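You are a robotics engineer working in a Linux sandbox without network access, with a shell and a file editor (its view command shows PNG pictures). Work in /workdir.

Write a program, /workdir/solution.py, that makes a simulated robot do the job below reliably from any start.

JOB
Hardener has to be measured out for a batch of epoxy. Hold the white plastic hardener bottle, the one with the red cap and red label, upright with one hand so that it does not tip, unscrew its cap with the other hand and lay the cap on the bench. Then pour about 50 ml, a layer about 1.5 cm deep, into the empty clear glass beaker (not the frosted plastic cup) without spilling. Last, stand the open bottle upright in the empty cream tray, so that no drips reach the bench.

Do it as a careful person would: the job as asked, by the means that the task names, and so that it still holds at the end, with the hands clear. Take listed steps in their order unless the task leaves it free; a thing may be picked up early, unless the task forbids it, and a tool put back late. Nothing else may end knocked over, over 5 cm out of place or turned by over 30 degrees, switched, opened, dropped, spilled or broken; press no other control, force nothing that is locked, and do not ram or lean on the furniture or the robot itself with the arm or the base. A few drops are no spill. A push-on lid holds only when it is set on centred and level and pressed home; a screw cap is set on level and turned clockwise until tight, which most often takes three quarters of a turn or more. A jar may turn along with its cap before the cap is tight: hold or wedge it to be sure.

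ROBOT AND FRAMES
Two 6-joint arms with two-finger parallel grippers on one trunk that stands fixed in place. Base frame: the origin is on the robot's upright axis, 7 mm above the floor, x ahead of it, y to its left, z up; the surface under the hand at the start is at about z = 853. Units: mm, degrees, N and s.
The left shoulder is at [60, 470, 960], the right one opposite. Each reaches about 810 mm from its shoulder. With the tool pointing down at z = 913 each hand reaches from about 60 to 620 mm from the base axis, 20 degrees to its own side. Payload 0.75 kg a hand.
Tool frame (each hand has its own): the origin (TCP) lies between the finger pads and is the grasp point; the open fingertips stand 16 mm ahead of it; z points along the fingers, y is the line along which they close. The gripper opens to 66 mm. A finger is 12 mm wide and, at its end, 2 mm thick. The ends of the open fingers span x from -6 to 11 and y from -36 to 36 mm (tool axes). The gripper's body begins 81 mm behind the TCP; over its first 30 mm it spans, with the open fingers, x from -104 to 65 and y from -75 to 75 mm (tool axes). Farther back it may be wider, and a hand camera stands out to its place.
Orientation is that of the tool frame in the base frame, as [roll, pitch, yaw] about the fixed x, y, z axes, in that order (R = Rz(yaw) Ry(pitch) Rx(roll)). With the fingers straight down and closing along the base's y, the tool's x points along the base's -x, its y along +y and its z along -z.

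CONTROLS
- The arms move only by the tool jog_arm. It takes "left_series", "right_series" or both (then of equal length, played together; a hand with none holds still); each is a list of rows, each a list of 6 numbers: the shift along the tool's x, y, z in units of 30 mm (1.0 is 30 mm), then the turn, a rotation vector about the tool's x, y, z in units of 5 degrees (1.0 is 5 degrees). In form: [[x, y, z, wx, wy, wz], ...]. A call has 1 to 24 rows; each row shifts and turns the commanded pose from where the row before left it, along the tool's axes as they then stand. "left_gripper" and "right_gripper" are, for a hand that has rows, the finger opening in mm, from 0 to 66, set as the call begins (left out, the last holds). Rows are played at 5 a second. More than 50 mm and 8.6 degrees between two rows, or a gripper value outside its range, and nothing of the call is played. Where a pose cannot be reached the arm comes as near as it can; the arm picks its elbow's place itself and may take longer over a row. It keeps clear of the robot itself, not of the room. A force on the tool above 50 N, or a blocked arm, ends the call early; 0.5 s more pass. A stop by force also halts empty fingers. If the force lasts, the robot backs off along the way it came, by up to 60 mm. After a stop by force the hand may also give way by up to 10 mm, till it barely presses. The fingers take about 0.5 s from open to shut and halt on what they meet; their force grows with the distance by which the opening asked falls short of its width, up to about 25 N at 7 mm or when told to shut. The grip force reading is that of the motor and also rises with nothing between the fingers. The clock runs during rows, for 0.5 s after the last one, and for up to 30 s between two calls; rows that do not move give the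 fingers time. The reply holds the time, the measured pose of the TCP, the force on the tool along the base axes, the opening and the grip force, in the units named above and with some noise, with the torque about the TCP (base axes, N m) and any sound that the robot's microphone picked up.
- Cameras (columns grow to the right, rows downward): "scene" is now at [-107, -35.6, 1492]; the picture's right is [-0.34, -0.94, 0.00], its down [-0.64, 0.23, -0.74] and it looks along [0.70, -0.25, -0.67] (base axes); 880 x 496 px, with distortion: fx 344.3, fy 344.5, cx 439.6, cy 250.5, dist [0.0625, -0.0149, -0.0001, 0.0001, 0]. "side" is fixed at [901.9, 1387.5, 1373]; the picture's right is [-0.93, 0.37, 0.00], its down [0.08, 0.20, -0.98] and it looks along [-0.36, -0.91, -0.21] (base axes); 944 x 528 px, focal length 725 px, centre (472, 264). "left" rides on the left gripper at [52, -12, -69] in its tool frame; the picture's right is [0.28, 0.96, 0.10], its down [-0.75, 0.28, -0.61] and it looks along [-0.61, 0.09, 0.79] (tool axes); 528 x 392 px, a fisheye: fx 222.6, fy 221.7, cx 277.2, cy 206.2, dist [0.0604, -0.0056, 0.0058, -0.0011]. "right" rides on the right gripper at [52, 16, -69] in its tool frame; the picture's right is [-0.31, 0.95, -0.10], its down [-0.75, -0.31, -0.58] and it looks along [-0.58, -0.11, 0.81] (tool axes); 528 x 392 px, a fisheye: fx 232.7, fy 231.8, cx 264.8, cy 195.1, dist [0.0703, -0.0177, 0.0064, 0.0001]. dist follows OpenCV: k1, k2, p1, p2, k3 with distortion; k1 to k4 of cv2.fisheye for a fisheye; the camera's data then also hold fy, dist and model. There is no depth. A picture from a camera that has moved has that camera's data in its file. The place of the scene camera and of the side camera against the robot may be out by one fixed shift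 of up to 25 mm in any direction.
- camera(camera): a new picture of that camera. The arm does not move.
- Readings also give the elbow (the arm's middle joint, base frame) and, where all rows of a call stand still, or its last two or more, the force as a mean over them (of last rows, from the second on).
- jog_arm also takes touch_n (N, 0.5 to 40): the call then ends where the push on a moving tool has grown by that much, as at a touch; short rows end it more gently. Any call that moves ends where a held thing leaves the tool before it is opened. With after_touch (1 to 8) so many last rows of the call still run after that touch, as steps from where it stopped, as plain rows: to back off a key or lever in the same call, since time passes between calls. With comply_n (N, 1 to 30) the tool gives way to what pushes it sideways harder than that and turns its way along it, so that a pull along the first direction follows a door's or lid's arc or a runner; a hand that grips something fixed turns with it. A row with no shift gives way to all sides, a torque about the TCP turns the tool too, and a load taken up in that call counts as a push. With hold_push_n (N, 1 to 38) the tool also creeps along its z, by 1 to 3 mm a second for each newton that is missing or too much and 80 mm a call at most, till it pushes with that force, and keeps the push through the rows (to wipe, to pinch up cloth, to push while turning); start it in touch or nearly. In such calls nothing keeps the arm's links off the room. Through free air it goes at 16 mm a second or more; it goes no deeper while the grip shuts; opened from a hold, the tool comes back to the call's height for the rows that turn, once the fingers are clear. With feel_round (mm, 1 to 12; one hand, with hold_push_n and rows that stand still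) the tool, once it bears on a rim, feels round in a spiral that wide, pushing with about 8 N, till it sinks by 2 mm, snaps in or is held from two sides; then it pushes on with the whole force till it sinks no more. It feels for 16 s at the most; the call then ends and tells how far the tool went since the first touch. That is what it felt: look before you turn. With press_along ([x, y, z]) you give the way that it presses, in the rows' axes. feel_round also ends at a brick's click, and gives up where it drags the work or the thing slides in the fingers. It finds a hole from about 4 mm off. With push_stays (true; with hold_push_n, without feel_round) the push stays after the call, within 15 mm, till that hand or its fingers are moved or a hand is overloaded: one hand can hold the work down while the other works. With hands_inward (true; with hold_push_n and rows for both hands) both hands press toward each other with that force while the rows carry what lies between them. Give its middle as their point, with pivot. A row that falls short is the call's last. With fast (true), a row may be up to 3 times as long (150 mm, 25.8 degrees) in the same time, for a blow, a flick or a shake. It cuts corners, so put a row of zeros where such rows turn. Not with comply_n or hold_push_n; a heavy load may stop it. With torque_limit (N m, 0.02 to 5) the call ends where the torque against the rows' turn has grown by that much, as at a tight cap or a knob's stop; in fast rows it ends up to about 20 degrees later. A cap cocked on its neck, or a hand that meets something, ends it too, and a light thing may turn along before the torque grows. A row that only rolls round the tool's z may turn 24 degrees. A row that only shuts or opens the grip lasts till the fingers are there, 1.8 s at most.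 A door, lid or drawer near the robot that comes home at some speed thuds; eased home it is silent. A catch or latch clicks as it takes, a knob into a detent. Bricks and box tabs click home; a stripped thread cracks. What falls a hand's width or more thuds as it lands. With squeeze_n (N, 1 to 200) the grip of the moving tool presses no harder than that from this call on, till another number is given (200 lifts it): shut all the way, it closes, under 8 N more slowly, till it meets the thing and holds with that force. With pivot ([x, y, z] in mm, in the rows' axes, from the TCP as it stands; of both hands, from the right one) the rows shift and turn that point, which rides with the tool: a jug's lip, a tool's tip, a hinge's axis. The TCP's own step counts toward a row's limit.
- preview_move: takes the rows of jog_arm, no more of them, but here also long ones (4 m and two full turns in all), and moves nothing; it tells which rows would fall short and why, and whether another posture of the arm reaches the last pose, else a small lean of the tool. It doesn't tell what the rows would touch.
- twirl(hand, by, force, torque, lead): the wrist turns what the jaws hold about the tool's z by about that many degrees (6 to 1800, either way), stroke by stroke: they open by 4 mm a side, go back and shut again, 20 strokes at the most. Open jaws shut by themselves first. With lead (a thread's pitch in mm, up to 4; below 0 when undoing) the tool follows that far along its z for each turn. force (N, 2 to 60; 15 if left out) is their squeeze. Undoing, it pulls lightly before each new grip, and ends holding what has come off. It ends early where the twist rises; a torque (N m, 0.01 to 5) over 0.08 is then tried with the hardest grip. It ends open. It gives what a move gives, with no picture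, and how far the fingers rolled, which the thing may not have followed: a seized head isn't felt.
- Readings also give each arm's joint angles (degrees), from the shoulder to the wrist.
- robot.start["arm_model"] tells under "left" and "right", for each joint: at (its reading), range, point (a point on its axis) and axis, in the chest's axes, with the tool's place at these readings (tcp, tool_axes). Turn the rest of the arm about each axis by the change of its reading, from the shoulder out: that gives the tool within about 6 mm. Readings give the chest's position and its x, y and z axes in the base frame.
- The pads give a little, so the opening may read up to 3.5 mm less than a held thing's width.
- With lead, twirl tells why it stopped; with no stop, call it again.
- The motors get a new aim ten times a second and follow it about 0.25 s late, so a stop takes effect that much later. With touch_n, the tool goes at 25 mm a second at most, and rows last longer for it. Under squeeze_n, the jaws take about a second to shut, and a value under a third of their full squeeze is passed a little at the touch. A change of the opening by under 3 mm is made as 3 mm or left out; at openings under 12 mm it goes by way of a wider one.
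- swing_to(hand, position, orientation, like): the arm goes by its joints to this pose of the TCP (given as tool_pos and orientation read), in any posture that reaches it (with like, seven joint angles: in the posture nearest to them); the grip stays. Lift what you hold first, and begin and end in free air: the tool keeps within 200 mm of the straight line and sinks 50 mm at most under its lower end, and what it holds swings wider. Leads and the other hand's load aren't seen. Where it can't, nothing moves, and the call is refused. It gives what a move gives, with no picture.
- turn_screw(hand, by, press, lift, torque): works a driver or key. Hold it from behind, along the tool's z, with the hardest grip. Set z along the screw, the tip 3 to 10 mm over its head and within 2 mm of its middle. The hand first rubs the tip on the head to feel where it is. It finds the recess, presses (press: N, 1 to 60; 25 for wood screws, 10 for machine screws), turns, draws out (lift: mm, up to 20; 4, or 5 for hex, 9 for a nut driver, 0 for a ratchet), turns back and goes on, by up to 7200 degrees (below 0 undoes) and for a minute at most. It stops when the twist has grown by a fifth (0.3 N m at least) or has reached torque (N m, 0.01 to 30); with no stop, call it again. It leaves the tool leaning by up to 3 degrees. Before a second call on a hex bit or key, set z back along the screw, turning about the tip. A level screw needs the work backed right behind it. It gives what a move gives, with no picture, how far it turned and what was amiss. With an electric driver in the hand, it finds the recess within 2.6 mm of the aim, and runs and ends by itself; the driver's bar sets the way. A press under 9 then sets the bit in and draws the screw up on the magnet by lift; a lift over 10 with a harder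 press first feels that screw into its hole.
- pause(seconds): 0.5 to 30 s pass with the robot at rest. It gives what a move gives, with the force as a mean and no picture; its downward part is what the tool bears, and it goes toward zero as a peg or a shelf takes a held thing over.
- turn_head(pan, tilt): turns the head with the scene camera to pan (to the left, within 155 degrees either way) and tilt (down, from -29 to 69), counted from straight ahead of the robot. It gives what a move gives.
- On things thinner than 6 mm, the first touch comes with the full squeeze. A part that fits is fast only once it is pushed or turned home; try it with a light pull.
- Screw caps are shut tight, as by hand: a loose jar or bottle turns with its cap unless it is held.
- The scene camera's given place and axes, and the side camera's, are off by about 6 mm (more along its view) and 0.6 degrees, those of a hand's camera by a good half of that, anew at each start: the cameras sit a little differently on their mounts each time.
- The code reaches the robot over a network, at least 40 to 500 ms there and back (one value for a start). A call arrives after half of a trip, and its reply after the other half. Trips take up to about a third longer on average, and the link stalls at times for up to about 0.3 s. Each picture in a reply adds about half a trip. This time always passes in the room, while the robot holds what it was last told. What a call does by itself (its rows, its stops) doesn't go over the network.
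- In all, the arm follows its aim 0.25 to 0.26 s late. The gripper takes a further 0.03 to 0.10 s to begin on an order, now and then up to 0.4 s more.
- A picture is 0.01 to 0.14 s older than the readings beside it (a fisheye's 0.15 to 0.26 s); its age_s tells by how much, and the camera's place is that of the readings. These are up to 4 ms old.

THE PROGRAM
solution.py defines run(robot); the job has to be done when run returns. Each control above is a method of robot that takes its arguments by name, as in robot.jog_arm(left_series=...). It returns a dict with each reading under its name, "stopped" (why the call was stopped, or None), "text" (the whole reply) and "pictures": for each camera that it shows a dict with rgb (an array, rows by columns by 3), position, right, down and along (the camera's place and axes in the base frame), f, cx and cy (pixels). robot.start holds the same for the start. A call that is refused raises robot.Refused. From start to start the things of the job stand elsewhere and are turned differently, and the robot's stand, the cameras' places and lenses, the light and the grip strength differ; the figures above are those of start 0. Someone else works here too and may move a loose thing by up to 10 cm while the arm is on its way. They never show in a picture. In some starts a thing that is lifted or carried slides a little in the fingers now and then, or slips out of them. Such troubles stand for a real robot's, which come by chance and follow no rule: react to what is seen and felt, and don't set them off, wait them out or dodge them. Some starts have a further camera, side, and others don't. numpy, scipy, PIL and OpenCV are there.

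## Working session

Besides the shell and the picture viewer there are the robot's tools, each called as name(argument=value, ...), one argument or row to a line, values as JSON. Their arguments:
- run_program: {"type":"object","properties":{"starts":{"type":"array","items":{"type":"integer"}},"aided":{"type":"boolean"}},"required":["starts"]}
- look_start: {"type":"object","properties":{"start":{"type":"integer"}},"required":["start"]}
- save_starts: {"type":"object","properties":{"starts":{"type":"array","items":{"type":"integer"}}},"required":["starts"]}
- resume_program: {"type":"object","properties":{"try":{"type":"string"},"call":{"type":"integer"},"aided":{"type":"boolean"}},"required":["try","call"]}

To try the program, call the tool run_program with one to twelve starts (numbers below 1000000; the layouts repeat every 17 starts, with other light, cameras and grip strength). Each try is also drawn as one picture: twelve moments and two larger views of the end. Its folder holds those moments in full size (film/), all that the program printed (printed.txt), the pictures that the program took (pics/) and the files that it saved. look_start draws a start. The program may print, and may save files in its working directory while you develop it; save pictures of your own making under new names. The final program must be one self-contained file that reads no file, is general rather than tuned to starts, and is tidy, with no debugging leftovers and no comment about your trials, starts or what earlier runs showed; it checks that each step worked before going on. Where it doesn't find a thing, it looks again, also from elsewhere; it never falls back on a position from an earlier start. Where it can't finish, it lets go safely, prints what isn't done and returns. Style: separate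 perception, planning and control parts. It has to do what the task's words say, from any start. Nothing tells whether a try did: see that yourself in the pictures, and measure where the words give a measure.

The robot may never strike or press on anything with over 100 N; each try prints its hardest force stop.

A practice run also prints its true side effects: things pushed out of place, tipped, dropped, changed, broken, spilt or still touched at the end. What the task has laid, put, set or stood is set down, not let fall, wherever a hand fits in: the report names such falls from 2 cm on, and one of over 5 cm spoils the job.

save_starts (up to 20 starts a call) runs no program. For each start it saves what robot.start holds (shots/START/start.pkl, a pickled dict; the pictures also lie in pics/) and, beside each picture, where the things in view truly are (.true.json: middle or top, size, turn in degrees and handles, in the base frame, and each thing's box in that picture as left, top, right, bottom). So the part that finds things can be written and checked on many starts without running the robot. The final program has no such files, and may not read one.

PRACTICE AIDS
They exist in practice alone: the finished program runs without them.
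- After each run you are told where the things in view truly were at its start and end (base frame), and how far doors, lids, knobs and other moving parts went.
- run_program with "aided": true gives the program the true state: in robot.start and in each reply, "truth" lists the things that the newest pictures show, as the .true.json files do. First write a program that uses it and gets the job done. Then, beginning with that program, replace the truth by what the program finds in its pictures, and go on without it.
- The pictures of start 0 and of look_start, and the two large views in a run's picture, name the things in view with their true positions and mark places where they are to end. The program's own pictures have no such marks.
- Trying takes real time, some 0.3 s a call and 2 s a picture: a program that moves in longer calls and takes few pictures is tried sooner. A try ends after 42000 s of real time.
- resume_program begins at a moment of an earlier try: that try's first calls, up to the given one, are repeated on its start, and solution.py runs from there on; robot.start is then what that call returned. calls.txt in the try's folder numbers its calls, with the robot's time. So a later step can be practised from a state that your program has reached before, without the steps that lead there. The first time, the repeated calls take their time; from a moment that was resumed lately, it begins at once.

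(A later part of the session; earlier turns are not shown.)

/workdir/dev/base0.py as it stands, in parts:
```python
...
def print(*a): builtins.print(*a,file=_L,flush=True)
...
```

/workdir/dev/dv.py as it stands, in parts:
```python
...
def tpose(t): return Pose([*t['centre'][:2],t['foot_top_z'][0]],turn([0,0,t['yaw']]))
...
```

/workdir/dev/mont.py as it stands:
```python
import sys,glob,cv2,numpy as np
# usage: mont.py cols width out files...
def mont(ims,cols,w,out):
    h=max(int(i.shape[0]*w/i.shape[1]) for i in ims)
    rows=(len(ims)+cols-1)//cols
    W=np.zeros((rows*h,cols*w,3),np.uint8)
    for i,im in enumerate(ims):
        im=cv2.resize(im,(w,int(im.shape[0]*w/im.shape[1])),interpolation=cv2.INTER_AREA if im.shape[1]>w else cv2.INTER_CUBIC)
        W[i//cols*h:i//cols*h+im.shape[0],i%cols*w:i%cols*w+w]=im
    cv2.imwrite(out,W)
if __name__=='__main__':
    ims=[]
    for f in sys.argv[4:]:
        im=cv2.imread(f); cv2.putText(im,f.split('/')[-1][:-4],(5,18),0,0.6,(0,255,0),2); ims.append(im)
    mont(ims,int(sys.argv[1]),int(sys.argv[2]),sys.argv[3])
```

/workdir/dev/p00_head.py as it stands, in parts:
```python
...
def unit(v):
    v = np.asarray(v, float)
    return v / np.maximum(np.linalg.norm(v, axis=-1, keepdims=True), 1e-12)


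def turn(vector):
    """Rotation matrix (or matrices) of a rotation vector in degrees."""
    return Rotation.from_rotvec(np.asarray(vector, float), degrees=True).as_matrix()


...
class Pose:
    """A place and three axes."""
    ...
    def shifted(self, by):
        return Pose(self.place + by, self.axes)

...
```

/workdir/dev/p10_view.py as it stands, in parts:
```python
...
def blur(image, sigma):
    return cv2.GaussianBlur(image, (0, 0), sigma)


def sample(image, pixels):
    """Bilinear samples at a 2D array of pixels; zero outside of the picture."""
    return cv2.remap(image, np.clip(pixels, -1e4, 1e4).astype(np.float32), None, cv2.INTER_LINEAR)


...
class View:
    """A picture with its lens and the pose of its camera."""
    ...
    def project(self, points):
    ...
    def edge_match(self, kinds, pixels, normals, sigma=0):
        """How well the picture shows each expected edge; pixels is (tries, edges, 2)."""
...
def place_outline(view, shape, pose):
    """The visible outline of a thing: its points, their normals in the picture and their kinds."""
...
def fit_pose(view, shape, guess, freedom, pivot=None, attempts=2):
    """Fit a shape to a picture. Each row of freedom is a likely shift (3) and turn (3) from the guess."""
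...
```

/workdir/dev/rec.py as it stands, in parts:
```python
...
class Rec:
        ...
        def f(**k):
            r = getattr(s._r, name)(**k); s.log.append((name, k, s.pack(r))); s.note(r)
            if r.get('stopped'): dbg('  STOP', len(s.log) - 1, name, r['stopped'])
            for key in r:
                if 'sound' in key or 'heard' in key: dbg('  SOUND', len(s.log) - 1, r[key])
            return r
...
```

run_program(
  starts=[19,20,21,22,23,24,25,26,27,28,29,30],
  aided=true,
)

```text
start 19: the program ran to its end; ended at 6 s after 6 calls; force stops 0; side effects: none; picture: runs/008_start19/film.png
truly, at the start (base frame, mm): hardener bottle middle [451.0, -203.0, 926.0], turned -164.0 degrees; resin bench top [535.0, 417.0, 852.0], turned -87.0 degrees; lab beaker middle [447.0, 41.0, 899.0], turned -115.0 degrees; finished tray middle [610.0, 219.0, 862.0], turned 103.0 degrees; hardener bottle cap middle [451.0, -203.0, 995.0], turned -164.0 degrees; fresh carbon cartridge middle [539.0, -260.0, 917.0], turned -72.0 degrees; sponge middle [520.0, -44.0, 866.0]; airbrush cup middle [601.0, 64.0, 866.0], turned -80.0 degrees; measuring cup middle [599.0, -189.0, 890.0], turned -112.0 degrees; brass nozzle block middle [589.0, -30.0, 866.0], turned -99.0 degrees
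truly, at the end (base frame, mm): hardener bottle middle [451.0, -203.0, 926.0], turned -164.0 degrees; resin bench top [535.0, 417.0, 852.0], turned -87.0 degrees; lab beaker middle [447.0, 41.0, 899.0], turned -115.0 degrees; finished tray middle [610.0, 219.0, 862.0], turned 103.0 degrees; hardener bottle cap middle [451.0, -203.0, 995.0], turned -164.0 degrees; serpent print middle [524.0, 437.0, 881.0], turned -87.0 degrees; fresh carbon cartridge middle [539.0, -260.0, 917.0], turned -72.0 degrees; mushroom print middle [553.0, 364.0, 876.0], turned -70.0 degrees; robot print middle [540.0, 537.0, 880.0], turned -57.0 degrees; print drawer middle [387.0, 456.0, 716.0], slid to 0.0 (shut 0.0, open 330.0); owl print middle [536.0, 617.0, 882.0], turned -87.0 degrees; curing box door middle [680.0, 365.0, 1036.0], turned to 0.0 degrees (shut 0.0, open 110.0)
truly, parts that move: print drawer slides from 0 (shut) to 330 (open) mm: 0 at the start, 0 to 0 on the way, 0 at the end; curing box door turns from 0 (shut) to 110 (open) degrees: 0 at the start, 0 to 0 on the way, 0 at the end

start 20: the program ran to its end; ended at 7 s after 6 calls; force stops 0; side effects: none; picture: runs/008_start20/film.png
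truly, at the start (base frame, mm): hardener bottle middle [413.0, -43.0, 944.0], turned 101.0 degrees; resin bench top [532.0, 417.0, 870.0], turned -89.0 degrees; lab beaker middle [310.0, 155.0, 917.0], turned -30.0 degrees; finished tray middle [486.0, 191.0, 880.0], turned -59.0 degrees; hardener bottle cap middle [413.0, -43.0, 1014.0], turned 147.0 degrees; fresh carbon cartridge middle [549.0, -283.0, 935.0], turned -89.0 degrees; brass nozzle block middle [532.0, 21.0, 884.0], turned -111.0 degrees; serpent print middle [470.0, 436.0, 899.0], turned -61.0 degrees; mushroom print middle [571.0, 326.0, 894.0], turned 19.0 degrees; sponge middle [502.0, -43.0, 884.0]; curing box door middle [675.0, 361.0, 1054.0], turned to 0.0 degrees (shut 0.0, open 110.0); airbrush cup middle [620.0, 60.0, 884.0], turned -135.0 degrees
truly, at the end (base frame, mm): hardener bottle middle [413.0, -43.0, 944.0], turned 101.0 degrees; resin bench top [532.0, 417.0, 870.0], turned -89.0 degrees; lab beaker middle [310.0, 155.0, 917.0], turned -30.0 degrees; finished tray middle [486.0, 191.0, 880.0], turned -59.0 degrees; serpent print middle [470.0, 436.0, 899.0], turned -61.0 degrees; fresh carbon cartridge middle [549.0, -283.0, 935.0], turned -89.0 degrees; robot print middle [541.0, 537.0, 898.0], turned -59.0 degrees; mushroom print middle [571.0, 326.0, 894.0], turned 19.0 degrees; hardener bottle cap middle [413.0, -43.0, 1014.0], turned 147.0 degrees; print drawer middle [385.0, 461.0, 735.0], slid to 0.0 (shut 0.0, open 330.0); owl print middle [540.0, 617.0, 900.0], turned -89.0 degrees; curing box door middle [675.0, 361.0, 1054.0], turned to 0.0 degrees (shut 0.0, open 110.0); measuring cup middle [537.0, -143.0, 908.0], turned -89.0 degrees
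truly, parts that move: curing box door turns from 0 (shut) to 110 (open) degrees: 0 at the start, 0 to 0 on the way, 0 at the end; print drawer slides from 0 (shut) to 330 (open) mm: 0 at the start, 0 to 0 on the way, 0 at the end

start 21: the program ran to its end; ended at 6 s after 6 calls; force stops 0; side effects: none; picture: runs/008_start21/film.png
truly, at the start (base frame, mm): hardener bottle middle [392.0, -156.0, 932.0], turned -50.0 degrees; resin bench top [562.0, 376.0, 858.0], turned -92.0 degrees; lab beaker middle [426.0, 84.0, 906.0], turned -149.0 degrees; finished tray middle [606.0, 149.0, 868.0], turned -80.0 degrees; hardener bottle cap middle [392.0, -156.0, 1002.0], turned -50.0 degrees; sponge middle [507.0, -82.0, 872.0]; fresh carbon cartridge middle [542.0, -324.0, 923.0], turned -92.0 degrees; measuring cup middle [583.0, -216.0, 896.0], turned -42.0 degrees; mushroom print middle [561.0, 291.0, 882.0], turned -49.0 degrees; fume filter door middle [728.0, -264.0, 1029.0], turned to 0.0 degrees (shut 0.0, open 110.0); glove drawer middle [394.0, -112.0, 723.0], slid to 0.0 (shut 0.0, open 330.0); brass nozzle block middle [633.0, -63.0, 872.0], turned -57.0 degrees
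truly, at the end (base frame, mm): hardener bottle middle [392.0, -156.0, 932.0], turned -50.0 degrees; resin bench top [562.0, 376.0, 858.0], turned -92.0 degrees; lab beaker middle [426.0, 84.0, 906.0], turned -149.0 degrees; finished tray middle [606.0, 149.0, 868.0], turned -80.0 degrees; hardener bottle cap middle [392.0, -156.0, 1002.0], turned -50.0 degrees; fresh carbon cartridge middle [542.0, -324.0, 923.0], turned -92.0 degrees; serpent print middle [552.0, 397.0, 887.0], turned -92.0 degrees; mushroom print middle [561.0, 291.0, 882.0], turned -49.0 degrees; robot print middle [577.0, 496.0, 886.0], turned -62.0 degrees; print drawer middle [417.0, 427.0, 723.0], slid to 0.0 (shut 0.0, open 330.0); owl print middle [580.0, 576.0, 888.0], turned -92.0 degrees; measuring cup middle [583.0, -216.0, 896.0], turned -42.0 degrees
truly, parts that move: fume filter door turns from 0 (shut) to 110 (open) degrees: 0 at the start, 0 to 0 on the way, 0 at the end; glove drawer slides from 0 (shut) to 330 (open) mm: 0 at the start, 0 to 0 on the way, 0 at the end; print drawer slides from 0 (shut) to 330 (open) mm: 0 at the start, 0 to 0 on the way, 0 at the end

start 22: the program ran to its end; ended at 7 s after 6 calls; force stops 0; side effects: none; picture: runs/008_start22/film.png
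truly, at the start (base frame, mm): hardener bottle middle [479.0, -168.0, 926.0], turned 171.0 degrees; resin bench top [565.0, 399.0, 852.0], turned -85.0 degrees; lab beaker middle [482.0, 65.0, 899.0], turned -53.0 degrees; finished tray middle [640.0, 161.0, 862.0], turned 172.0 degrees; hardener bottle cap middle [479.0, -168.0, 996.0], turned -117.0 degrees; airbrush cup middle [598.0, 61.0, 866.0], turned -32.0 degrees; sponge middle [566.0, -62.0, 866.0]
truly, at the end (base frame, mm): hardener bottle middle [479.0, -168.0, 926.0], turned 171.0 degrees; resin bench top [565.0, 399.0, 852.0], turned -85.0 degrees; lab beaker middle [482.0, 65.0, 899.0], turned -53.0 degrees; finished tray middle [640.0, 161.0, 862.0], turned 172.0 degrees; hardener bottle cap middle [479.0, -168.0, 996.0], turned -117.0 degrees; serpent print middle [554.0, 418.0, 881.0], turned -85.0 degrees; fresh carbon cartridge middle [591.0, -309.0, 917.0], turned -108.0 degrees; robot print middle [566.0, 519.0, 880.0], turned -55.0 degrees; mushroom print middle [593.0, 309.0, 876.0], turned -33.0 degrees; print drawer middle [416.0, 432.0, 716.0], slid to 0.0 (shut 0.0, open 330.0); owl print middle [559.0, 599.0, 882.0], turned -85.0 degrees
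truly, parts that move: print drawer slides from 0 (shut) to 330 (open) mm: 0 at the start, 0 to 0 on the way, 0 at the end

start 23: the program ran to its end; ended at 7 s after 6 calls; force stops 0; side effects: none; picture: runs/008_start23/film.png
truly, at the start (base frame, mm): hardener bottle middle [501.0, -118.0, 931.0], turned 148.0 degrees; resin bench top [697.0, 419.0, 857.0], turned -97.0 degrees; lab beaker middle [488.0, 124.0, 905.0], turned 136.0 degrees; finished tray middle [671.0, 157.0, 867.0], turned 162.0 degrees; hardener bottle cap middle [501.0, -118.0, 1001.0], turned -160.0 degrees
truly, at the end (base frame, mm): hardener bottle middle [501.0, -118.0, 931.0], turned 148.0 degrees; resin bench top [697.0, 419.0, 857.0], turned -97.0 degrees; lab beaker middle [488.0, 124.0, 905.0], turned 136.0 degrees; finished tray middle [671.0, 157.0, 867.0], turned 162.0 degrees; hardener bottle cap middle [501.0, -118.0, 1001.0], turned -160.0 degrees; fresh carbon cartridge middle [626.0, -278.0, 922.0], turned -97.0 degrees

start 24: the program ran to its end; ended at 7 s after 6 calls; force stops 0; side effects: none; picture: runs/008_start24/film.png
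truly, at the start (base frame, mm): hardener bottle middle [390.0, -102.0, 928.0], turned -154.0 degrees; resin bench top [552.0, 542.0, 854.0], turned -88.0 degrees; lab beaker middle [379.0, 163.0, 901.0], turned -62.0 degrees; finished tray middle [452.0, 309.0, 864.0], turned 99.0 degrees; hardener bottle cap middle [390.0, -102.0, 998.0], turned -81.0 degrees; sponge middle [535.0, 81.0, 868.0]; fresh carbon cartridge middle [602.0, -209.0, 919.0], turned -58.0 degrees; measuring cup middle [607.0, -10.0, 891.0], turned -113.0 degrees; airbrush cup middle [634.0, 228.0, 868.0], turned -93.0 degrees
truly, at the end (base frame, mm): hardener bottle middle [390.0, -102.0, 928.0], turned -154.0 degrees; resin bench top [552.0, 542.0, 854.0], turned -88.0 degrees; lab beaker middle [379.0, 163.0, 901.0], turned -62.0 degrees; finished tray middle [452.0, 309.0, 864.0], turned 99.0 degrees; hardener bottle cap middle [390.0, -102.0, 998.0], turned -81.0 degrees; mushroom print middle [566.0, 456.0, 877.0], turned -30.0 degrees; serpent print middle [542.0, 562.0, 883.0], turned -88.0 degrees

start 25: the program ran to its end; ended at 8 s after 6 calls; force stops 0; side effects: none; picture: runs/008_start25/film.png
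truly, at the start (base frame, mm): hardener bottle middle [295.0, -196.0, 930.0], turned -178.0 degrees; resin bench top [574.0, 351.0, 856.0], turned -93.0 degrees; lab beaker middle [398.0, 120.0, 903.0], turned 0.0 degrees; finished tray middle [583.0, 107.0, 866.0], turned -41.0 degrees; hardener bottle cap middle [295.0, -196.0, 999.0], turned -178.0 degrees; measuring cup middle [540.0, -208.0, 893.0], turned -93.0 degrees; sponge middle [512.0, -106.0, 870.0]; fresh carbon cartridge middle [542.0, -348.0, 921.0], turned -93.0 degrees; airbrush cup middle [571.0, -10.0, 870.0], turned -99.0 degrees; brass nozzle block middle [595.0, -99.0, 870.0], turned -52.0 degrees; serpent print middle [529.0, 333.0, 885.0], turned -67.0 degrees
truly, at the end (base frame, mm): hardener bottle middle [295.0, -196.0, 930.0], turned -178.0 degrees; resin bench top [574.0, 351.0, 856.0], turned -93.0 degrees; lab beaker middle [398.0, 120.0, 903.0], turned 0.0 degrees; finished tray middle [583.0, 107.0, 866.0], turned -41.0 degrees; hardener bottle cap middle [295.0, -196.0, 999.0], turned -178.0 degrees; fresh carbon cartridge middle [542.0, -348.0, 921.0], turned -93.0 degrees; serpent print middle [529.0, 333.0, 885.0], turned -67.0 degrees; measuring cup middle [540.0, -208.0, 893.0], turned -93.0 degrees; robot print middle [591.0, 470.0, 884.0], turned -63.0 degrees; mushroom print middle [587.0, 275.0, 879.0], turned -39.0 degrees; print drawer middle [431.0, 405.0, 720.0], slid to 0.0 (shut 0.0, open 330.0)
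truly, parts that move: print drawer slides from 0 (shut) to 330 (open) mm: 0 at the start, 0 to 0 on the way, 0 at the end

start 26: the program ran to its end; ended at 6 s after 6 calls; force stops 0; side effects: none; picture: runs/008_start26/film.png
truly, at the start (base frame, mm): hardener bottle middle [416.0, -67.0, 937.0], turned 111.0 degrees; resin bench top [602.0, 459.0, 863.0], turned -84.0 degrees; lab beaker middle [395.0, 35.0, 911.0], turned 13.0 degrees; finished tray middle [677.0, 244.0, 873.0], turned -89.0 degrees; hardener bottle cap middle [416.0, -67.0, 1007.0], turned 111.0 degrees; measuring cup middle [620.0, -77.0, 901.0], turned -57.0 degrees
truly, at the end (base frame, mm): hardener bottle middle [416.0, -67.0, 937.0], turned 111.0 degrees; resin bench top [602.0, 459.0, 863.0], turned -84.0 degrees; lab beaker middle [395.0, 35.0, 911.0], turned 13.0 degrees; finished tray middle [677.0, 244.0, 873.0], turned -89.0 degrees; hardener bottle cap middle [416.0, -67.0, 1007.0], turned 111.0 degrees; serpent print middle [590.0, 478.0, 892.0], turned -84.0 degrees

start 27: the program ran to its end; ended at 5 s after 6 calls; force stops 0; side effects: none; picture: runs/008_start27/film.png
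truly, at the start (base frame, mm): hardener bottle middle [503.0, -299.0, 937.0], turned 107.0 degrees; resin bench top [582.0, 357.0, 863.0], turned -87.0 degrees; lab beaker middle [484.0, -59.0, 910.0], turned 51.0 degrees; finished tray middle [457.0, 135.0, 873.0], turned -89.0 degrees; hardener bottle cap middle [503.0, -299.0, 1006.0], turned 107.0 degrees; robot print middle [585.0, 478.0, 891.0], turned -57.0 degrees; serpent print middle [571.0, 377.0, 892.0], turned -87.0 degrees; owl print middle [581.0, 558.0, 893.0], turned -87.0 degrees; fresh carbon cartridge middle [628.0, -397.0, 928.0], turned -85.0 degrees; sponge middle [573.0, -104.0, 877.0]; measuring cup middle [649.0, -232.0, 900.0], turned -96.0 degrees; tower print middle [568.0, 689.0, 895.0], turned -7.0 degrees
truly, at the end (base frame, mm): hardener bottle middle [503.0, -299.0, 937.0], turned 107.0 degrees; resin bench top [582.0, 357.0, 863.0], turned -87.0 degrees; lab beaker middle [484.0, -59.0, 910.0], turned 51.0 degrees; finished tray middle [457.0, 135.0, 873.0], turned -89.0 degrees; hardener bottle cap middle [503.0, -299.0, 1006.0], turned 107.0 degrees; serpent print middle [571.0, 377.0, 892.0], turned -87.0 degrees; robot print middle [585.0, 478.0, 891.0], turned -57.0 degrees; fresh carbon cartridge middle [628.0, -397.0, 928.0], turned -85.0 degrees; owl print middle [581.0, 558.0, 893.0], turned -87.0 degrees; print drawer middle [433.0, 394.0, 727.0], slid to 0.0 (shut 0.0, open 330.0)
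truly, parts that move: print drawer slides from 0 (shut) to 330 (open) mm: 0 at the start, 0 to 0 on the way, 0 at the end

start 28: the program ran to its end; ended at 5 s after 6 calls; force stops 0; side effects: none; picture: runs/008_start28/film.png
truly, at the start (base frame, mm): hardener bottle middle [403.0, -152.0, 940.0], turned -148.0 degrees; resin bench top [599.0, 359.0, 866.0], turned -83.0 degrees; lab beaker middle [437.0, 168.0, 913.0], turned 97.0 degrees; finished tray middle [654.0, 136.0, 876.0], turned -11.0 degrees; hardener bottle cap middle [403.0, -152.0, 1009.0], turned -148.0 degrees; robot print middle [595.0, 480.0, 893.0], turned -53.0 degrees; mushroom print middle [569.0, 340.0, 889.0], turned -74.0 degrees; owl print middle [586.0, 559.0, 896.0], turned -83.0 degrees; sponge middle [619.0, -102.0, 880.0]; tower print middle [565.0, 690.0, 898.0], turned -3.0 degrees; serpent print middle [648.0, 408.0, 895.0], turned -25.0 degrees
truly, at the end (base frame, mm): hardener bottle middle [403.0, -152.0, 940.0], turned -148.0 degrees; resin bench top [599.0, 359.0, 866.0], turned -83.0 degrees; lab beaker middle [437.0, 168.0, 913.0], turned 97.0 degrees; finished tray middle [654.0, 136.0, 876.0], turned -11.0 degrees; hardener bottle cap middle [403.0, -152.0, 1009.0], turned -148.0 degrees; mushroom print middle [569.0, 340.0, 889.0], turned -74.0 degrees; robot print middle [595.0, 480.0, 893.0], turned -53.0 degrees; owl print middle [586.0, 559.0, 896.0], turned -83.0 degrees; print drawer middle [449.0, 387.0, 730.0], slid to 0.0 (shut 0.0, open 330.0)
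truly, parts that move: print drawer slides from 0 (shut) to 330 (open) mm: 0 at the start, 0 to 0 on the way, 0 at the end

start 29: the program ran to its end; ended at 8 s after 6 calls; force stops 0; side effects: none; picture: runs/008_start29/film.png
truly, at the start (base frame, mm): hardener bottle middle [455.0, -71.0, 925.0], turned 87.0 degrees; resin bench top [590.0, 327.0, 851.0], turned -84.0 degrees; lab beaker middle [429.0, 24.0, 898.0], turned -105.0 degrees; finished tray middle [654.0, 129.0, 861.0], turned 101.0 degrees; hardener bottle cap middle [455.0, -71.0, 994.0], turned 87.0 degrees; mushroom print middle [551.0, 274.0, 875.0], turned -2.0 degrees; sponge middle [606.0, -134.0, 865.0]
truly, at the end (base frame, mm): hardener bottle middle [455.0, -71.0, 925.0], turned 87.0 degrees; resin bench top [590.0, 327.0, 851.0], turned -84.0 degrees; lab beaker middle [429.0, 24.0, 898.0], turned -105.0 degrees; finished tray middle [654.0, 129.0, 861.0], turned 101.0 degrees; hardener bottle cap middle [455.0, -71.0, 994.0], turned 87.0 degrees; mushroom print middle [551.0, 274.0, 875.0], turned -2.0 degrees; serpent print middle [578.0, 346.0, 880.0], turned -84.0 degrees; robot print middle [587.0, 447.0, 879.0], turned -54.0 degrees; owl print middle [578.0, 527.0, 881.0], turned -84.0 degrees

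start 30: the program ran to its end; ended at 5 s after 6 calls; force stops 0; side effects: none; picture: runs/008_start30/film.png
truly, at the start (base frame, mm): hardener bottle middle [327.0, -195.0, 941.0], turned -163.0 degrees; resin bench top [552.0, 343.0, 867.0], turned -91.0 degrees; lab beaker middle [390.0, 119.0, 914.0], turned -159.0 degrees; finished tray middle [538.0, 64.0, 877.0], turned -174.0 degrees; hardener bottle cap middle [327.0, -195.0, 1011.0], turned -146.0 degrees; serpent print middle [501.0, 384.0, 896.0], turned -75.0 degrees; measuring cup middle [541.0, -217.0, 905.0], turned -91.0 degrees; robot print middle [564.0, 462.0, 895.0], turned -61.0 degrees; sponge middle [508.0, -116.0, 881.0]; fresh carbon cartridge middle [548.0, -357.0, 932.0], turned -91.0 degrees; owl print middle [566.0, 543.0, 897.0], turned -91.0 degrees; mushroom print middle [506.0, 261.0, 891.0], turned -59.0 degrees; tower print middle [564.0, 675.0, 900.0], turned -11.0 degrees; brass nozzle block middle [600.0, -104.0, 881.0], turned -56.0 degrees; curing box door middle [693.0, 282.0, 1051.0], turned to 0.0 degrees (shut 0.0, open 110.0)
truly, at the end (base frame, mm): hardener bottle middle [327.0, -195.0, 941.0], turned -163.0 degrees; resin bench top [552.0, 343.0, 867.0], turned -91.0 degrees; lab beaker middle [390.0, 119.0, 914.0], turned -159.0 degrees; finished tray middle [538.0, 64.0, 877.0], turned -174.0 degrees; hardener bottle cap middle [327.0, -195.0, 1011.0], turned -146.0 degrees; serpent print middle [501.0, 384.0, 896.0], turned -75.0 degrees; fresh carbon cartridge middle [548.0, -357.0, 932.0], turned -91.0 degrees; mushroom print middle [506.0, 261.0, 891.0], turned -59.0 degrees; robot print middle [564.0, 462.0, 895.0],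 turned -61.0 degrees; measuring cup middle [541.0, -217.0, 905.0], turned -91.0 degrees; owl print middle [566.0, 543.0, 897.0], turned -91.0 degrees; print drawer middle [406.0, 391.0, 731.0], slid to 0.0 (shut 0.0, open 330.0)
truly, parts that move: curing box door turns from 0 (shut) to 110 (open) degrees: 0 at the start, 0 to 0 on the way, 0 at the end; print drawer slides from 0 (shut) to 330 (open) mm: 0 at the start, 0 to 0 on the way, 0 at the end
```

run_program(
  starts=[31,32,33,34,35],
  aided=true,
)

```text
start 31: the program ran to its end; ended at 6 s after 6 calls; force stops 0; side effects: none; picture: runs/009_start31/film.png
truly, at the start (base frame, mm): hardener bottle middle [395.0, -133.0, 932.0], turned 100.0 degrees; resin bench top [575.0, 445.0, 858.0], turned -85.0 degrees; lab beaker middle [490.0, 80.0, 906.0], turned 72.0 degrees; finished tray middle [573.0, 228.0, 868.0], turned 141.0 degrees; hardener bottle cap middle [395.0, -133.0, 1002.0], turned 100.0 degrees; fresh carbon cartridge middle [580.0, -264.0, 923.0], turned -100.0 degrees; sponge middle [581.0, -16.0, 873.0]; airbrush cup middle [608.0, 48.0, 873.0], turned -55.0 degrees
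truly, at the end (base frame, mm): hardener bottle middle [395.0, -133.0, 932.0], turned 100.0 degrees; resin bench top [575.0, 445.0, 858.0], turned -85.0 degrees; lab beaker middle [490.0, 80.0, 906.0], turned 72.0 degrees; finished tray middle [573.0, 228.0, 868.0], turned 141.0 degrees; hardener bottle cap middle [395.0, -133.0, 1002.0], turned 100.0 degrees; mushroom print middle [535.0, 396.0, 882.0], turned -70.0 degrees; serpent print middle [563.0, 464.0, 888.0], turned -85.0 degrees; fresh carbon cartridge middle [580.0, -264.0, 923.0], turned -100.0 degrees; robot print middle [575.0, 565.0, 886.0], turned -55.0 degrees; print drawer middle [425.0, 477.0, 723.0], slid to 0.0 (shut 0.0, open 330.0)
truly, parts that move: print drawer slides from 0 (shut) to 330 (open) mm: 0 at the start, 0 to 0 on the way, 0 at the end

start 32: the program ran to its end; ended at 8 s after 6 calls; force stops 0; side effects: none; picture: runs/009_start32/film.png
truly, at the start (base frame, mm): hardener bottle middle [418.0, -82.0, 928.0], turned -156.0 degrees; resin bench top [601.0, 325.0, 854.0], turned -95.0 degrees; lab beaker middle [355.0, 156.0, 901.0], turned 2.0 degrees; finished tray middle [619.0, 106.0, 864.0], turned -52.0 degrees; hardener bottle cap middle [418.0, -82.0, 997.0], turned -156.0 degrees; sponge middle [526.0, -130.0, 868.0]; measuring cup middle [552.0, -233.0, 891.0], turned -95.0 degrees; mushroom print middle [520.0, 277.0, 878.0], turned -51.0 degrees; brass nozzle block middle [566.0, -84.0, 868.0], turned -77.0 degrees; airbrush cup middle [563.0, -28.0, 868.0], turned -136.0 degrees
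truly, at the end (base frame, mm): hardener bottle middle [418.0, -82.0, 928.0], turned -156.0 degrees; resin bench top [601.0, 325.0, 854.0], turned -95.0 degrees; lab beaker middle [355.0, 156.0, 901.0], turned 2.0 degrees; finished tray middle [619.0, 106.0, 864.0], turned -52.0 degrees; fresh carbon cartridge middle [550.0, -373.0, 919.0], turned -95.0 degrees; hardener bottle cap middle [418.0, -82.0, 997.0], turned -156.0 degrees; mushroom print middle [520.0, 277.0, 878.0], turned -51.0 degrees; measuring cup middle [552.0, -233.0, 891.0], turned -95.0 degrees; robot print middle [621.0, 444.0, 882.0], turned -65.0 degrees

start 33: the program ran to its end; ended at 6 s after 6 calls; force stops 0; side effects: none; picture: runs/009_start33/film.png
truly, at the start (base frame, mm): hardener bottle middle [353.0, -129.0, 926.0], turned -89.0 degrees; resin bench top [564.0, 378.0, 852.0], turned -91.0 degrees; lab beaker middle [300.0, 208.0, 899.0], turned -35.0 degrees; finished tray middle [588.0, 156.0, 862.0], turned -62.0 degrees; hardener bottle cap middle [353.0, -129.0, 996.0], turned -8.0 degrees; sponge middle [523.0, -82.0, 866.0]; measuring cup middle [556.0, -182.0, 889.0], turned -91.0 degrees; airbrush cup middle [550.0, -12.0, 866.0], turned -130.0 degrees; fresh carbon cartridge middle [564.0, -323.0, 917.0], turned -91.0 degrees
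truly, at the end (base frame, mm): hardener bottle middle [353.0, -129.0, 926.0], turned -89.0 degrees; resin bench top [564.0, 378.0, 852.0], turned -91.0 degrees; lab beaker middle [300.0, 208.0, 899.0], turned -35.0 degrees; finished tray middle [588.0, 156.0, 862.0], turned -62.0 degrees; hardener bottle cap middle [353.0, -129.0, 996.0], turned -8.0 degrees; serpent print middle [508.0, 396.0, 881.0], turned -126.0 degrees; fresh carbon cartridge middle [564.0, -323.0, 917.0], turned -91.0 degrees; robot print middle [576.0, 497.0, 879.0], turned -61.0 degrees; mushroom print middle [590.0, 327.0, 875.0], turned 12.0 degrees; print drawer middle [419.0, 425.0, 716.0], slid to 0.0 (shut 0.0, open 330.0); owl print middle [577.0, 577.0, 882.0], turned -91.0 degrees; measuring cup middle [556.0, -182.0, 889.0], turned -91.0 degrees
truly, parts that move: print drawer slides from 0 (shut) to 330 (open) mm: 0 at the start, 0 to 0 on the way, 0 at the end

start 34: the program ran to its end; ended at 7 s after 6 calls; force stops 0; side effects: none; picture: runs/009_start34/film.png
truly, at the start (base frame, mm): hardener bottle middle [365.0, -132.0, 927.0], turned 24.0 degrees; resin bench top [524.0, 284.0, 853.0], turned -90.0 degrees; lab beaker middle [365.0, 122.0, 900.0], turned -163.0 degrees; finished tray middle [544.0, 81.0, 863.0], turned 58.0 degrees; hardener bottle cap middle [365.0, -132.0, 996.0], turned 24.0 degrees; mushroom print middle [479.0, 203.0, 876.0], turned -1.0 degrees; sponge middle [489.0, -176.0, 867.0]; serpent print middle [466.0, 294.0, 882.0], turned -51.0 degrees; measuring cup middle [524.0, -276.0, 890.0], turned -90.0 degrees; brass nozzle block middle [554.0, -146.0, 867.0], turned -90.0 degrees; curing box door middle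 [667.0, 226.0, 1037.0], turned to 0.0 degrees (shut 0.0, open 110.0); airbrush cup middle [587.0, -87.0, 867.0], turned -91.0 degrees
truly, at the end (base frame, mm): hardener bottle middle [365.0, -132.0, 927.0], turned 24.0 degrees; resin bench top [524.0, 284.0, 853.0], turned -90.0 degrees; lab beaker middle [365.0, 122.0, 900.0], turned -163.0 degrees; finished tray middle [544.0, 81.0, 863.0], turned 58.0 degrees; hardener bottle cap middle [365.0, -132.0, 996.0], turned 24.0 degrees; serpent print middle [466.0, 294.0, 882.0], turned -51.0 degrees; fresh carbon cartridge middle [534.0, -416.0, 918.0], turned -90.0 degrees; robot print middle [534.0, 404.0, 880.0], turned -60.0 degrees; measuring cup middle [524.0, -276.0, 890.0], turned -90.0 degrees; owl print middle [534.0, 484.0, 883.0], turned -90.0 degrees; mushroom print middle [479.0, 203.0, 876.0], turned -1.0 degrees; sponge middle [489.0, -176.0, 867.0]; tower print middle [529.0, 616.0, 885.0], turned -10.0 degrees; print drawer middle [378.0, 329.0, 717.0], slid to 0.0 (shut 0.0, open 330.0)
truly, parts that move: curing box door turns from 0 (shut) to 110 (open) degrees: 0 at the start, 0 to 0 on the way, 0 at the end; print drawer slides from 0 (shut) to 330 (open) mm: 0 at the start, 0 to 0 on the way, 0 at the end

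start 35: the program ran to its end; ended at 6 s after 6 calls; force stops 0; side effects: none; picture: runs/009_start35/film.png
truly, at the start (base frame, mm): hardener bottle middle [438.0, -144.0, 930.0], turned -87.0 degrees; resin bench top [562.0, 442.0, 856.0], turned -91.0 degrees; lab beaker middle [392.0, 157.0, 904.0], turned 54.0 degrees; finished tray middle [590.0, 205.0, 866.0], turned -114.0 degrees; hardener bottle cap middle [438.0, -144.0, 1000.0], turned -87.0 degrees; measuring cup middle [534.0, -138.0, 894.0], turned -147.0 degrees; sponge middle [522.0, -18.0, 871.0]; fresh carbon cartridge middle [564.0, -258.0, 921.0], turned -91.0 degrees
truly, at the end (base frame, mm): hardener bottle middle [438.0, -144.0, 930.0], turned -87.0 degrees; resin bench top [562.0, 442.0, 856.0], turned -91.0 degrees; lab beaker middle [392.0, 157.0, 904.0], turned 54.0 degrees; finished tray middle [590.0, 205.0, 866.0], turned -114.0 degrees; hardener bottle cap middle [438.0, -144.0, 1000.0], turned -87.0 degrees; mushroom print middle [519.0, 369.0, 880.0], turned -44.0 degrees; serpent print middle [552.0, 462.0, 886.0], turned -91.0 degrees; fresh carbon cartridge middle [564.0, -258.0, 921.0], turned -91.0 degrees; robot print middle [573.0, 561.0, 884.0], turned -61.0 degrees; print drawer middle [416.0, 488.0, 721.0], slid to 0.0 (shut 0.0, open 330.0)
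truly, parts that move: print drawer slides from 0 (shut) to 330 (open) mm: 0 at the start, 0 to 0 on the way, 0 at the end
```

```bash
cd /workdir; ls runs; python3 - <<'E'
import cv2,sys,glob
sys.path.insert(0,'dev')
from mont import mont
ims=[]
for s in range(19,36):
    im=cv2.imread(sorted(glob.glob(f'runs/00[89]_start{s}/pics/*scene.png'))[-1])[30:430,120:760].copy(); cv2.putText(im,str(s),(5,25),0,1,(0,255,0),2); ims.append(im)
mont(ims[:16],4,490,'/tmp/m.png')
E
```

```text
003_start4
004_start13
004_start4
004_start8
005_start13
006_start13
007_start13
008_start19
008_start20
008_start21
008_start22
008_start23
008_start24
008_start25
008_start26
008_start27
008_start28
008_start29
008_start30
009_start31
009_start32
009_start33
009_start34
009_start35
```

View /tmp/m.png

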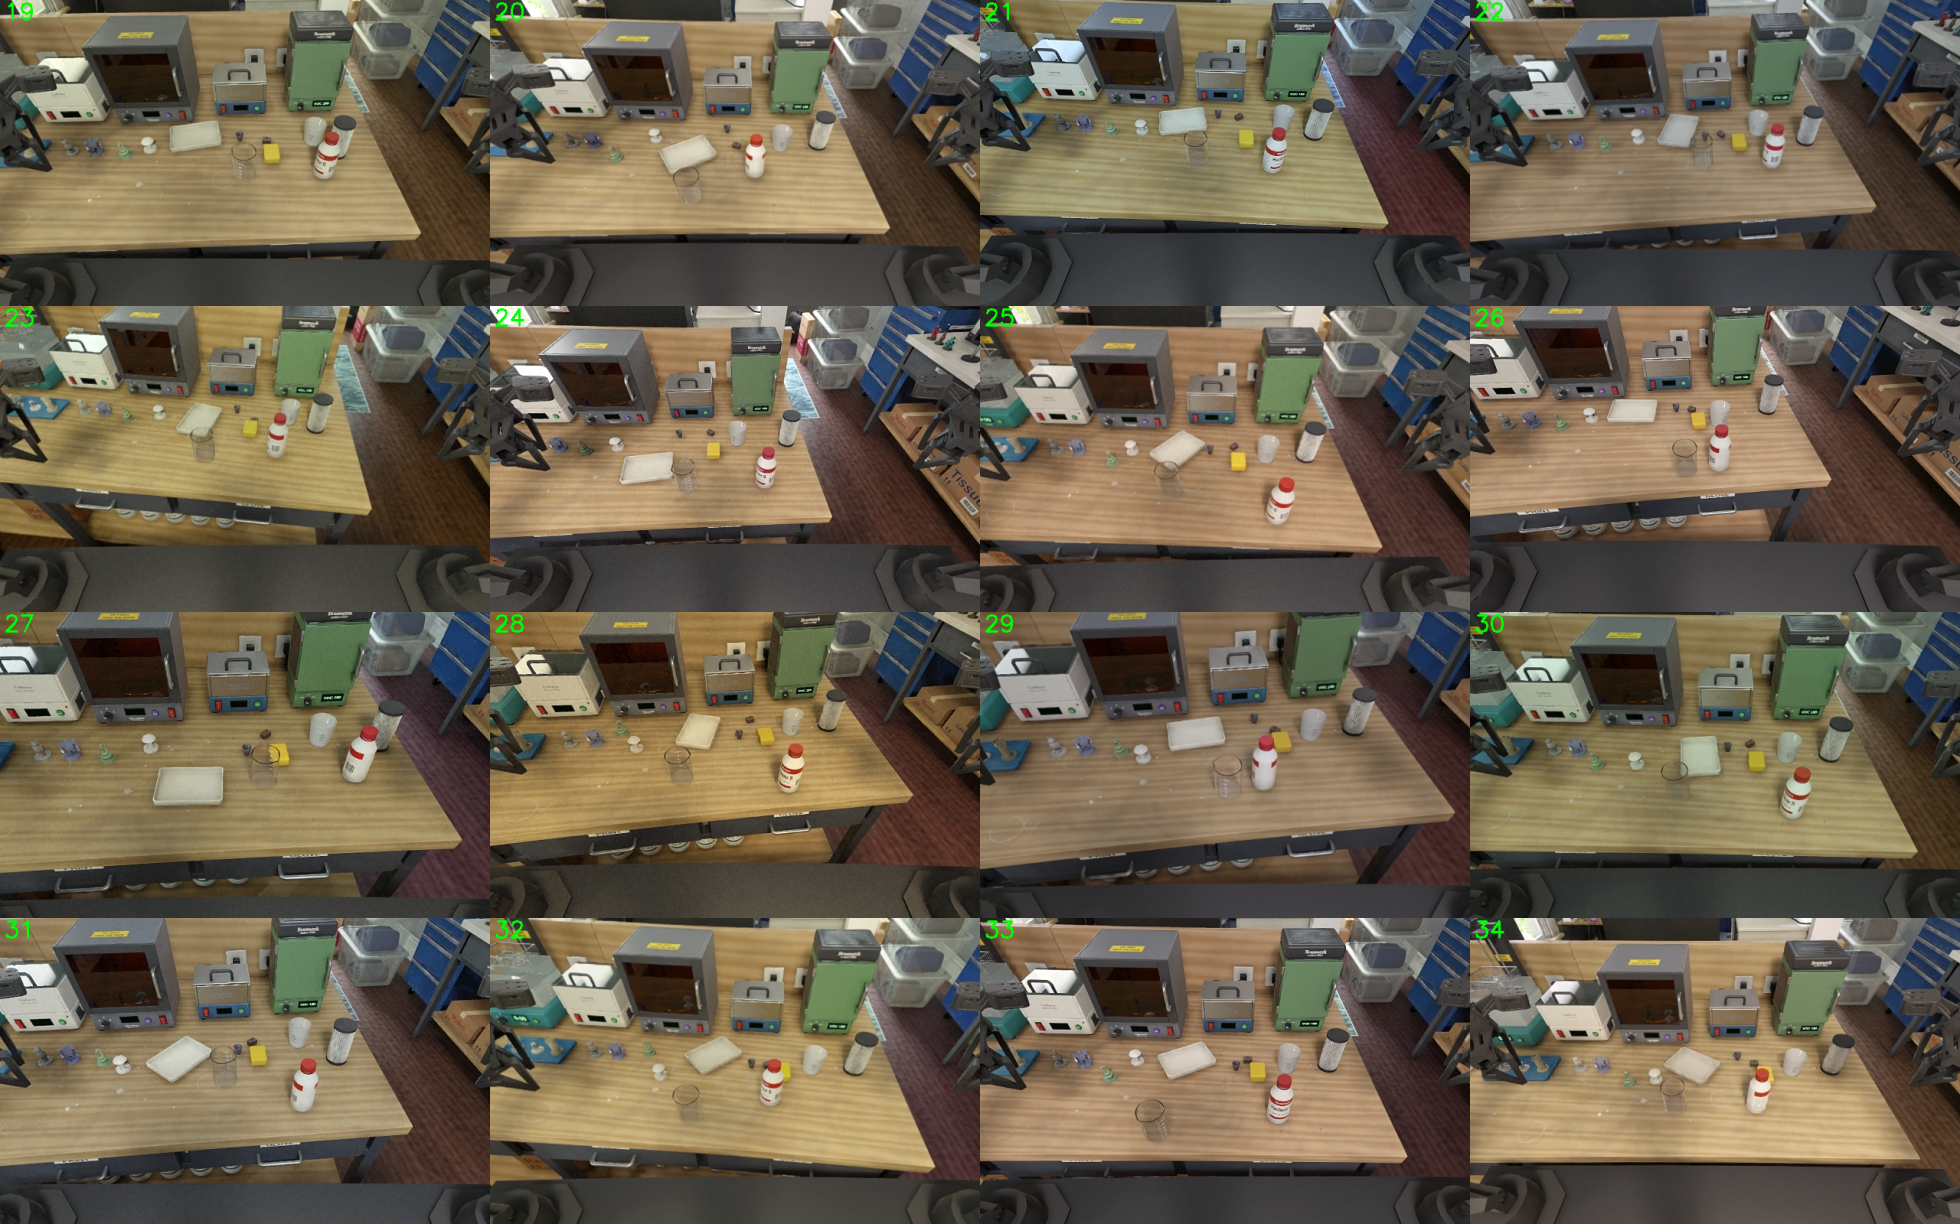

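```bash
cd /workdir/dev; cat > p20_find.py <<'E'

SLIDE = np.diag([3.0, 3.0, 0, 0, 0, 3.0])[[0, 1, 5]]  # the freedom of a thing that stands on the bench


def grid(reach, step):
    """Level offsets that cover a square."""
    line = np.arange(-reach, reach + step / 2, step)
    return np.stack(np.meshgrid(line, line, [0.0]), -1).reshape(-1, 3)


def find_standing(view, shape, middle, reach, oblong=False):
    """Search a square of the bench, at the height of its middle, for a thing that stands there."""
    tile, offsets, found = 100, grid(50, 5 if oblong else 10 / 3), []
    for place in middle + grid(tile * np.ceil(reach / tile - 0.5), tile):
        for heading in np.arange(0, 180, 7.5) if oblong else [0]:
            pose = Pose(place, turn([0, 0, heading]))
            points, normals, kinds = place_outline(view, shape, pose)
            if len(points) > 40:
                score = view.edge_match(kinds, view.project(points + offsets[:, None]), normals, 1.5 if oblong else 1).mean(1)
                found.append((score.max(), pose.shifted(offsets[score.argmax()])))
    found.sort(key=lambda entry: -entry[0])
    fits = [fit_pose(view, shape, pose, SLIDE if oblong else SLIDE[:2], attempts=1) for _, pose in found[:4]]
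    return sorted(fits, key=lambda fit: -fit.support)
E
cat >> dv.py <<'E'
def load(run):
    log=pickle.load(open(glob.glob(f'/workdir/runs/{run}/log.pkl')[-1],'rb'))
    for n,a,r in log:
        for p in r.get('pictures',{}).values(): p['rgb']=cv2.imdecode(p['rgb'],1)
    return log
def all_truth(log):
    T={}
    for n,a,r in log: T.update({t['name']:t for t in r.get('truth') or []})
    return T
dbg=print
E
cat > t1.py <<'E'
from dv import *
for s in range(19,36):
    log=load(f'00[89]_start{s}'); T=all_truth(log); v=View(log[4][2]['pictures']['scene']); out=[]; t0=time.time()
    for n,sh in (('hardener bottle',bottle_outline),('lab beaker',beaker_outline),('finished tray',tray_outline)):
        fs=find_standing(v,sh,np.array([500,50,858.]),450,sh is tray_outline); f=fs[0]
        others=[g.support for g in fs if np.linalg.norm(g.pose.place-f.pose.place)>25]
        ray=unit(f.pose.place-v.pose.place)
        g=fit_pose(v,sh,f.pose,np.vstack([SLIDE[:3 if sh is tray_outline else 2],np.r_[25*ray,0,0,0]]))
        out.append(f"{f.support:.2f}/{max(others,default=0):.2f} {g.support:.2f} {g.pose.place-tpose(T[n]).place}")
    print(s,' | '.join(out),round(time.time()-t0))
E
python3 t1.py
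```

```text
19 0.69/0.00 0.72 [11.4 -2.3 -2.7] | 0.63/0.59 0.64 [-4.4 -0.1 10.4] | 0.89/0.41 0.89 [1.9 0.  8.1] 8
20 0.56/0.30 0.60 [ 8.7 12.6 -1. ] | 0.72/0.62 0.73 [ 311.  -454.7  -17.1] | 0.57/0.57 0.57 [299.8 159.1 -15.7] 7
21 0.74/0.34 0.74 [30.7 -8.7  0.7] | 0.73/0.65 0.72 [ 190.3 -440.2    2.2] | 0.82/0.00 0.87 [25.3 -3.6  7.9] 7
22 0.68/0.28 0.69 [9.2 0.4 2. ] | 0.65/0.58 0.66 [  13.4 -234.9    0.2] | 0.84/0.00 0.88 [ 9.6  6.5 -1.8] 7
23 0.66/0.28 0.66 [26.2 -0.8 -7.1] | 0.66/0.62 0.66 [5.4 1.5 5.5] | 0.84/0.00 0.84 [14.4  5.4 -0.1] 7
24 0.76/0.29 0.77 [10.7 10.  -1.2] | 0.64/0.59 0.66 [ 288.1 -376.5   -5.9] | 0.89/0.00 0.89 [ 2.9 16.2  3.4] 7
25 0.69/0.29 0.69 [2.5 0.6 2.3] | 0.69/0.58 0.70 [ 199.1 -490.7   -1.9] | 0.89/0.42 0.89 [-9.5 10.3  5.9] 7
26 0.62/0.24 0.65 [22.9  5.8  0.9] | 0.65/0.64 0.65 [ 399.5 -321.3   -7.1] | 0.89/0.38 0.94 [23.2 11.5  4. ] 7
27 0.64/0.24 0.65 [ 1.  -5.5 -2.2] | 0.62/0.44 0.62 [ 1.8 -2.3 -5. ] | 0.89/0.56 0.93 [-5.2 -1.9 -0.2] 7
28 0.60/0.24 0.70 [ 6.2 -7.8  7.7] | 0.60/0.50 0.61 [  -9.2 -333.6   -4.4] | 0.51/0.40 0.81 [-4.6 -2.6 17. ] 7
29 0.62/0.31 0.62 [ 4.5 -1.9  2.9] | 0.61/0.48 0.64 [-13.4  -2.6  18.4] | 0.91/0.00 0.94 [-6.1 -1.8 11.3] 9
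30 0.69/0.00 0.71 [15.6 -4.3 -3. ] | 0.69/0.59 0.69 [ 222.4 -508.9   -7. ] | 0.72/0.54 0.84 [8.2 0.2 2.6] 8
31 0.66/0.29 0.69 [8.3 0.9 5.9] | 0.64/0.59 0.65 [ 144.1 -361.5    7.1] | 0.86/0.59 0.93 [6.  5.1 8.5] 7
32 0.69/0.30 0.70 [ 15.6 -10.1  -3.7] | 0.61/0.55 0.62 [ 8.5 -6.5  1.2] | 0.95/0.00 0.96 [ 3.8 -7.5  8.3] 8
33 0.71/0.31 0.77 [24.   1.7 -4.5] | 0.70/0.69 0.70 [12.6  2.3  6.3] | 0.96/0.52 0.96 [16.6  6.6  3.8] 7
34 0.65/0.24 0.69 [ 4.5 -7.  -6.3] | 0.58/0.42 0.61 [ 1.4 -4.9 -5.4] | 0.78/0.35 0.95 [ 6.4 -5.5 -9.4] 6
35 0.68/0.29 0.69 [ 14.3 -17.8   2.9] | 0.70/0.65 0.70 [ 234.7 -456.4   -1.2] | 0.87/0.47 0.87 [ 16.9 -15.8  -0.3] 7
```

```bash
cd /workdir/dev; cat > t2.py <<'E'
from dv import *
ims=[]
for s in (20,21,23,26,28,29,30,31,32):
    log=load(f'00[89]_start{s}'); T=all_truth(log); v=View(log[4][2]['pictures']['scene'])
    lg=np.log(blur(v.rgb,0.8)+8)
    tone=lg@np.array([[1,0,-1],[0.5,-1,0.5],[1/3,1/3,1/3]],np.float32).T
    px=v.project(np.array([430,80,858.])+grid(150,6))
    sm=sample(tone,px[None])[0]; med=np.median(sm,0); mad=1.48*np.median(abs(sm-med),0)
    tp=sample(tone,v.project(tpose(T['finished tray']).place+grid(20,5))[None])[0].mean(0)
    print(s,np.round(med,3).tolist(),np.round(mad,3).tolist(),np.round(tp-med,2).tolist())
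    d=np.linalg.norm((tone-med)/[0.3*med[0],0.07,0.6],axis=-1)
    im=v.rgb.astype(np.uint8)[...,::-1].copy(); im[d>1]=im[d>1]//3+np.array([150,0,0],np.uint8)
    ims.append(im[50:370,200:720])
mont(ims,3,640,'/tmp/m.png')
E
python3 t2.py
```

```text
20 [0.41499999165534973, -0.07000000029802322, 4.974999904632568] [0.06700000166893005, 0.017000000923871994, 0.10700000077486038] [-0.2800000011920929, 0.029999999329447746, 0.36000001430511475]
21 [0.3529999852180481, -0.11699999868869781, 4.8520002365112305] [0.04699999839067459, 0.009999999776482582, 0.07199999690055847] [-0.36000001430511475, 0.05999999865889549, 0.3700000047683716]
23 [0.5230000019073486, -0.14900000393390656, 4.938000202178955] [0.04899999871850014, 0.012000000104308128, 0.10599999874830246] [-0.38999998569488525, 0.07000000029802322, 0.3199999928474426]
26 [0.3970000147819519, -0.020999999716877937, 5.0] [0.04699999839067459, 0.006000000052154064, 0.12399999797344208] [-0.28999999165534973, 0.0, 0.33000001311302185]
28 [0.6110000014305115, -0.12700000405311584, 4.958000183105469] [0.04500000178813934, 0.009999999776482582, 0.10100000351667404] [-0.33000001311302185, 0.05000000074505806, 0.3499999940395355]
29 [0.367000013589859, -0.032999999821186066, 4.861999988555908] [0.039000000804662704, 0.006000000052154064, 0.08500000089406967] [-0.3199999928474426, 0.019999999552965164, 0.4000000059604645]
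30 [0.41100001335144043, -0.12399999797344208, 4.828000068664551] [0.052000001072883606, 0.00800000037997961, 0.11299999803304672] [-0.3400000035762787, 0.029999999329447746, 0.4000000059604645]
31 [0.36000001430511475, -0.07100000232458115, 4.935999870300293] [0.039000000804662704, 0.007000000216066837, 0.07900000363588333] [-0.3100000023841858, 0.03999999910593033, 0.4099999964237213]
32 [0.4959999918937683, -0.10599999874830246, 4.9770002365112305] [0.04399999976158142, 0.007000000216066837, 0.07400000095367432] [-0.33000001311302185, 0.03999999910593033, 0.2800000011920929]
```

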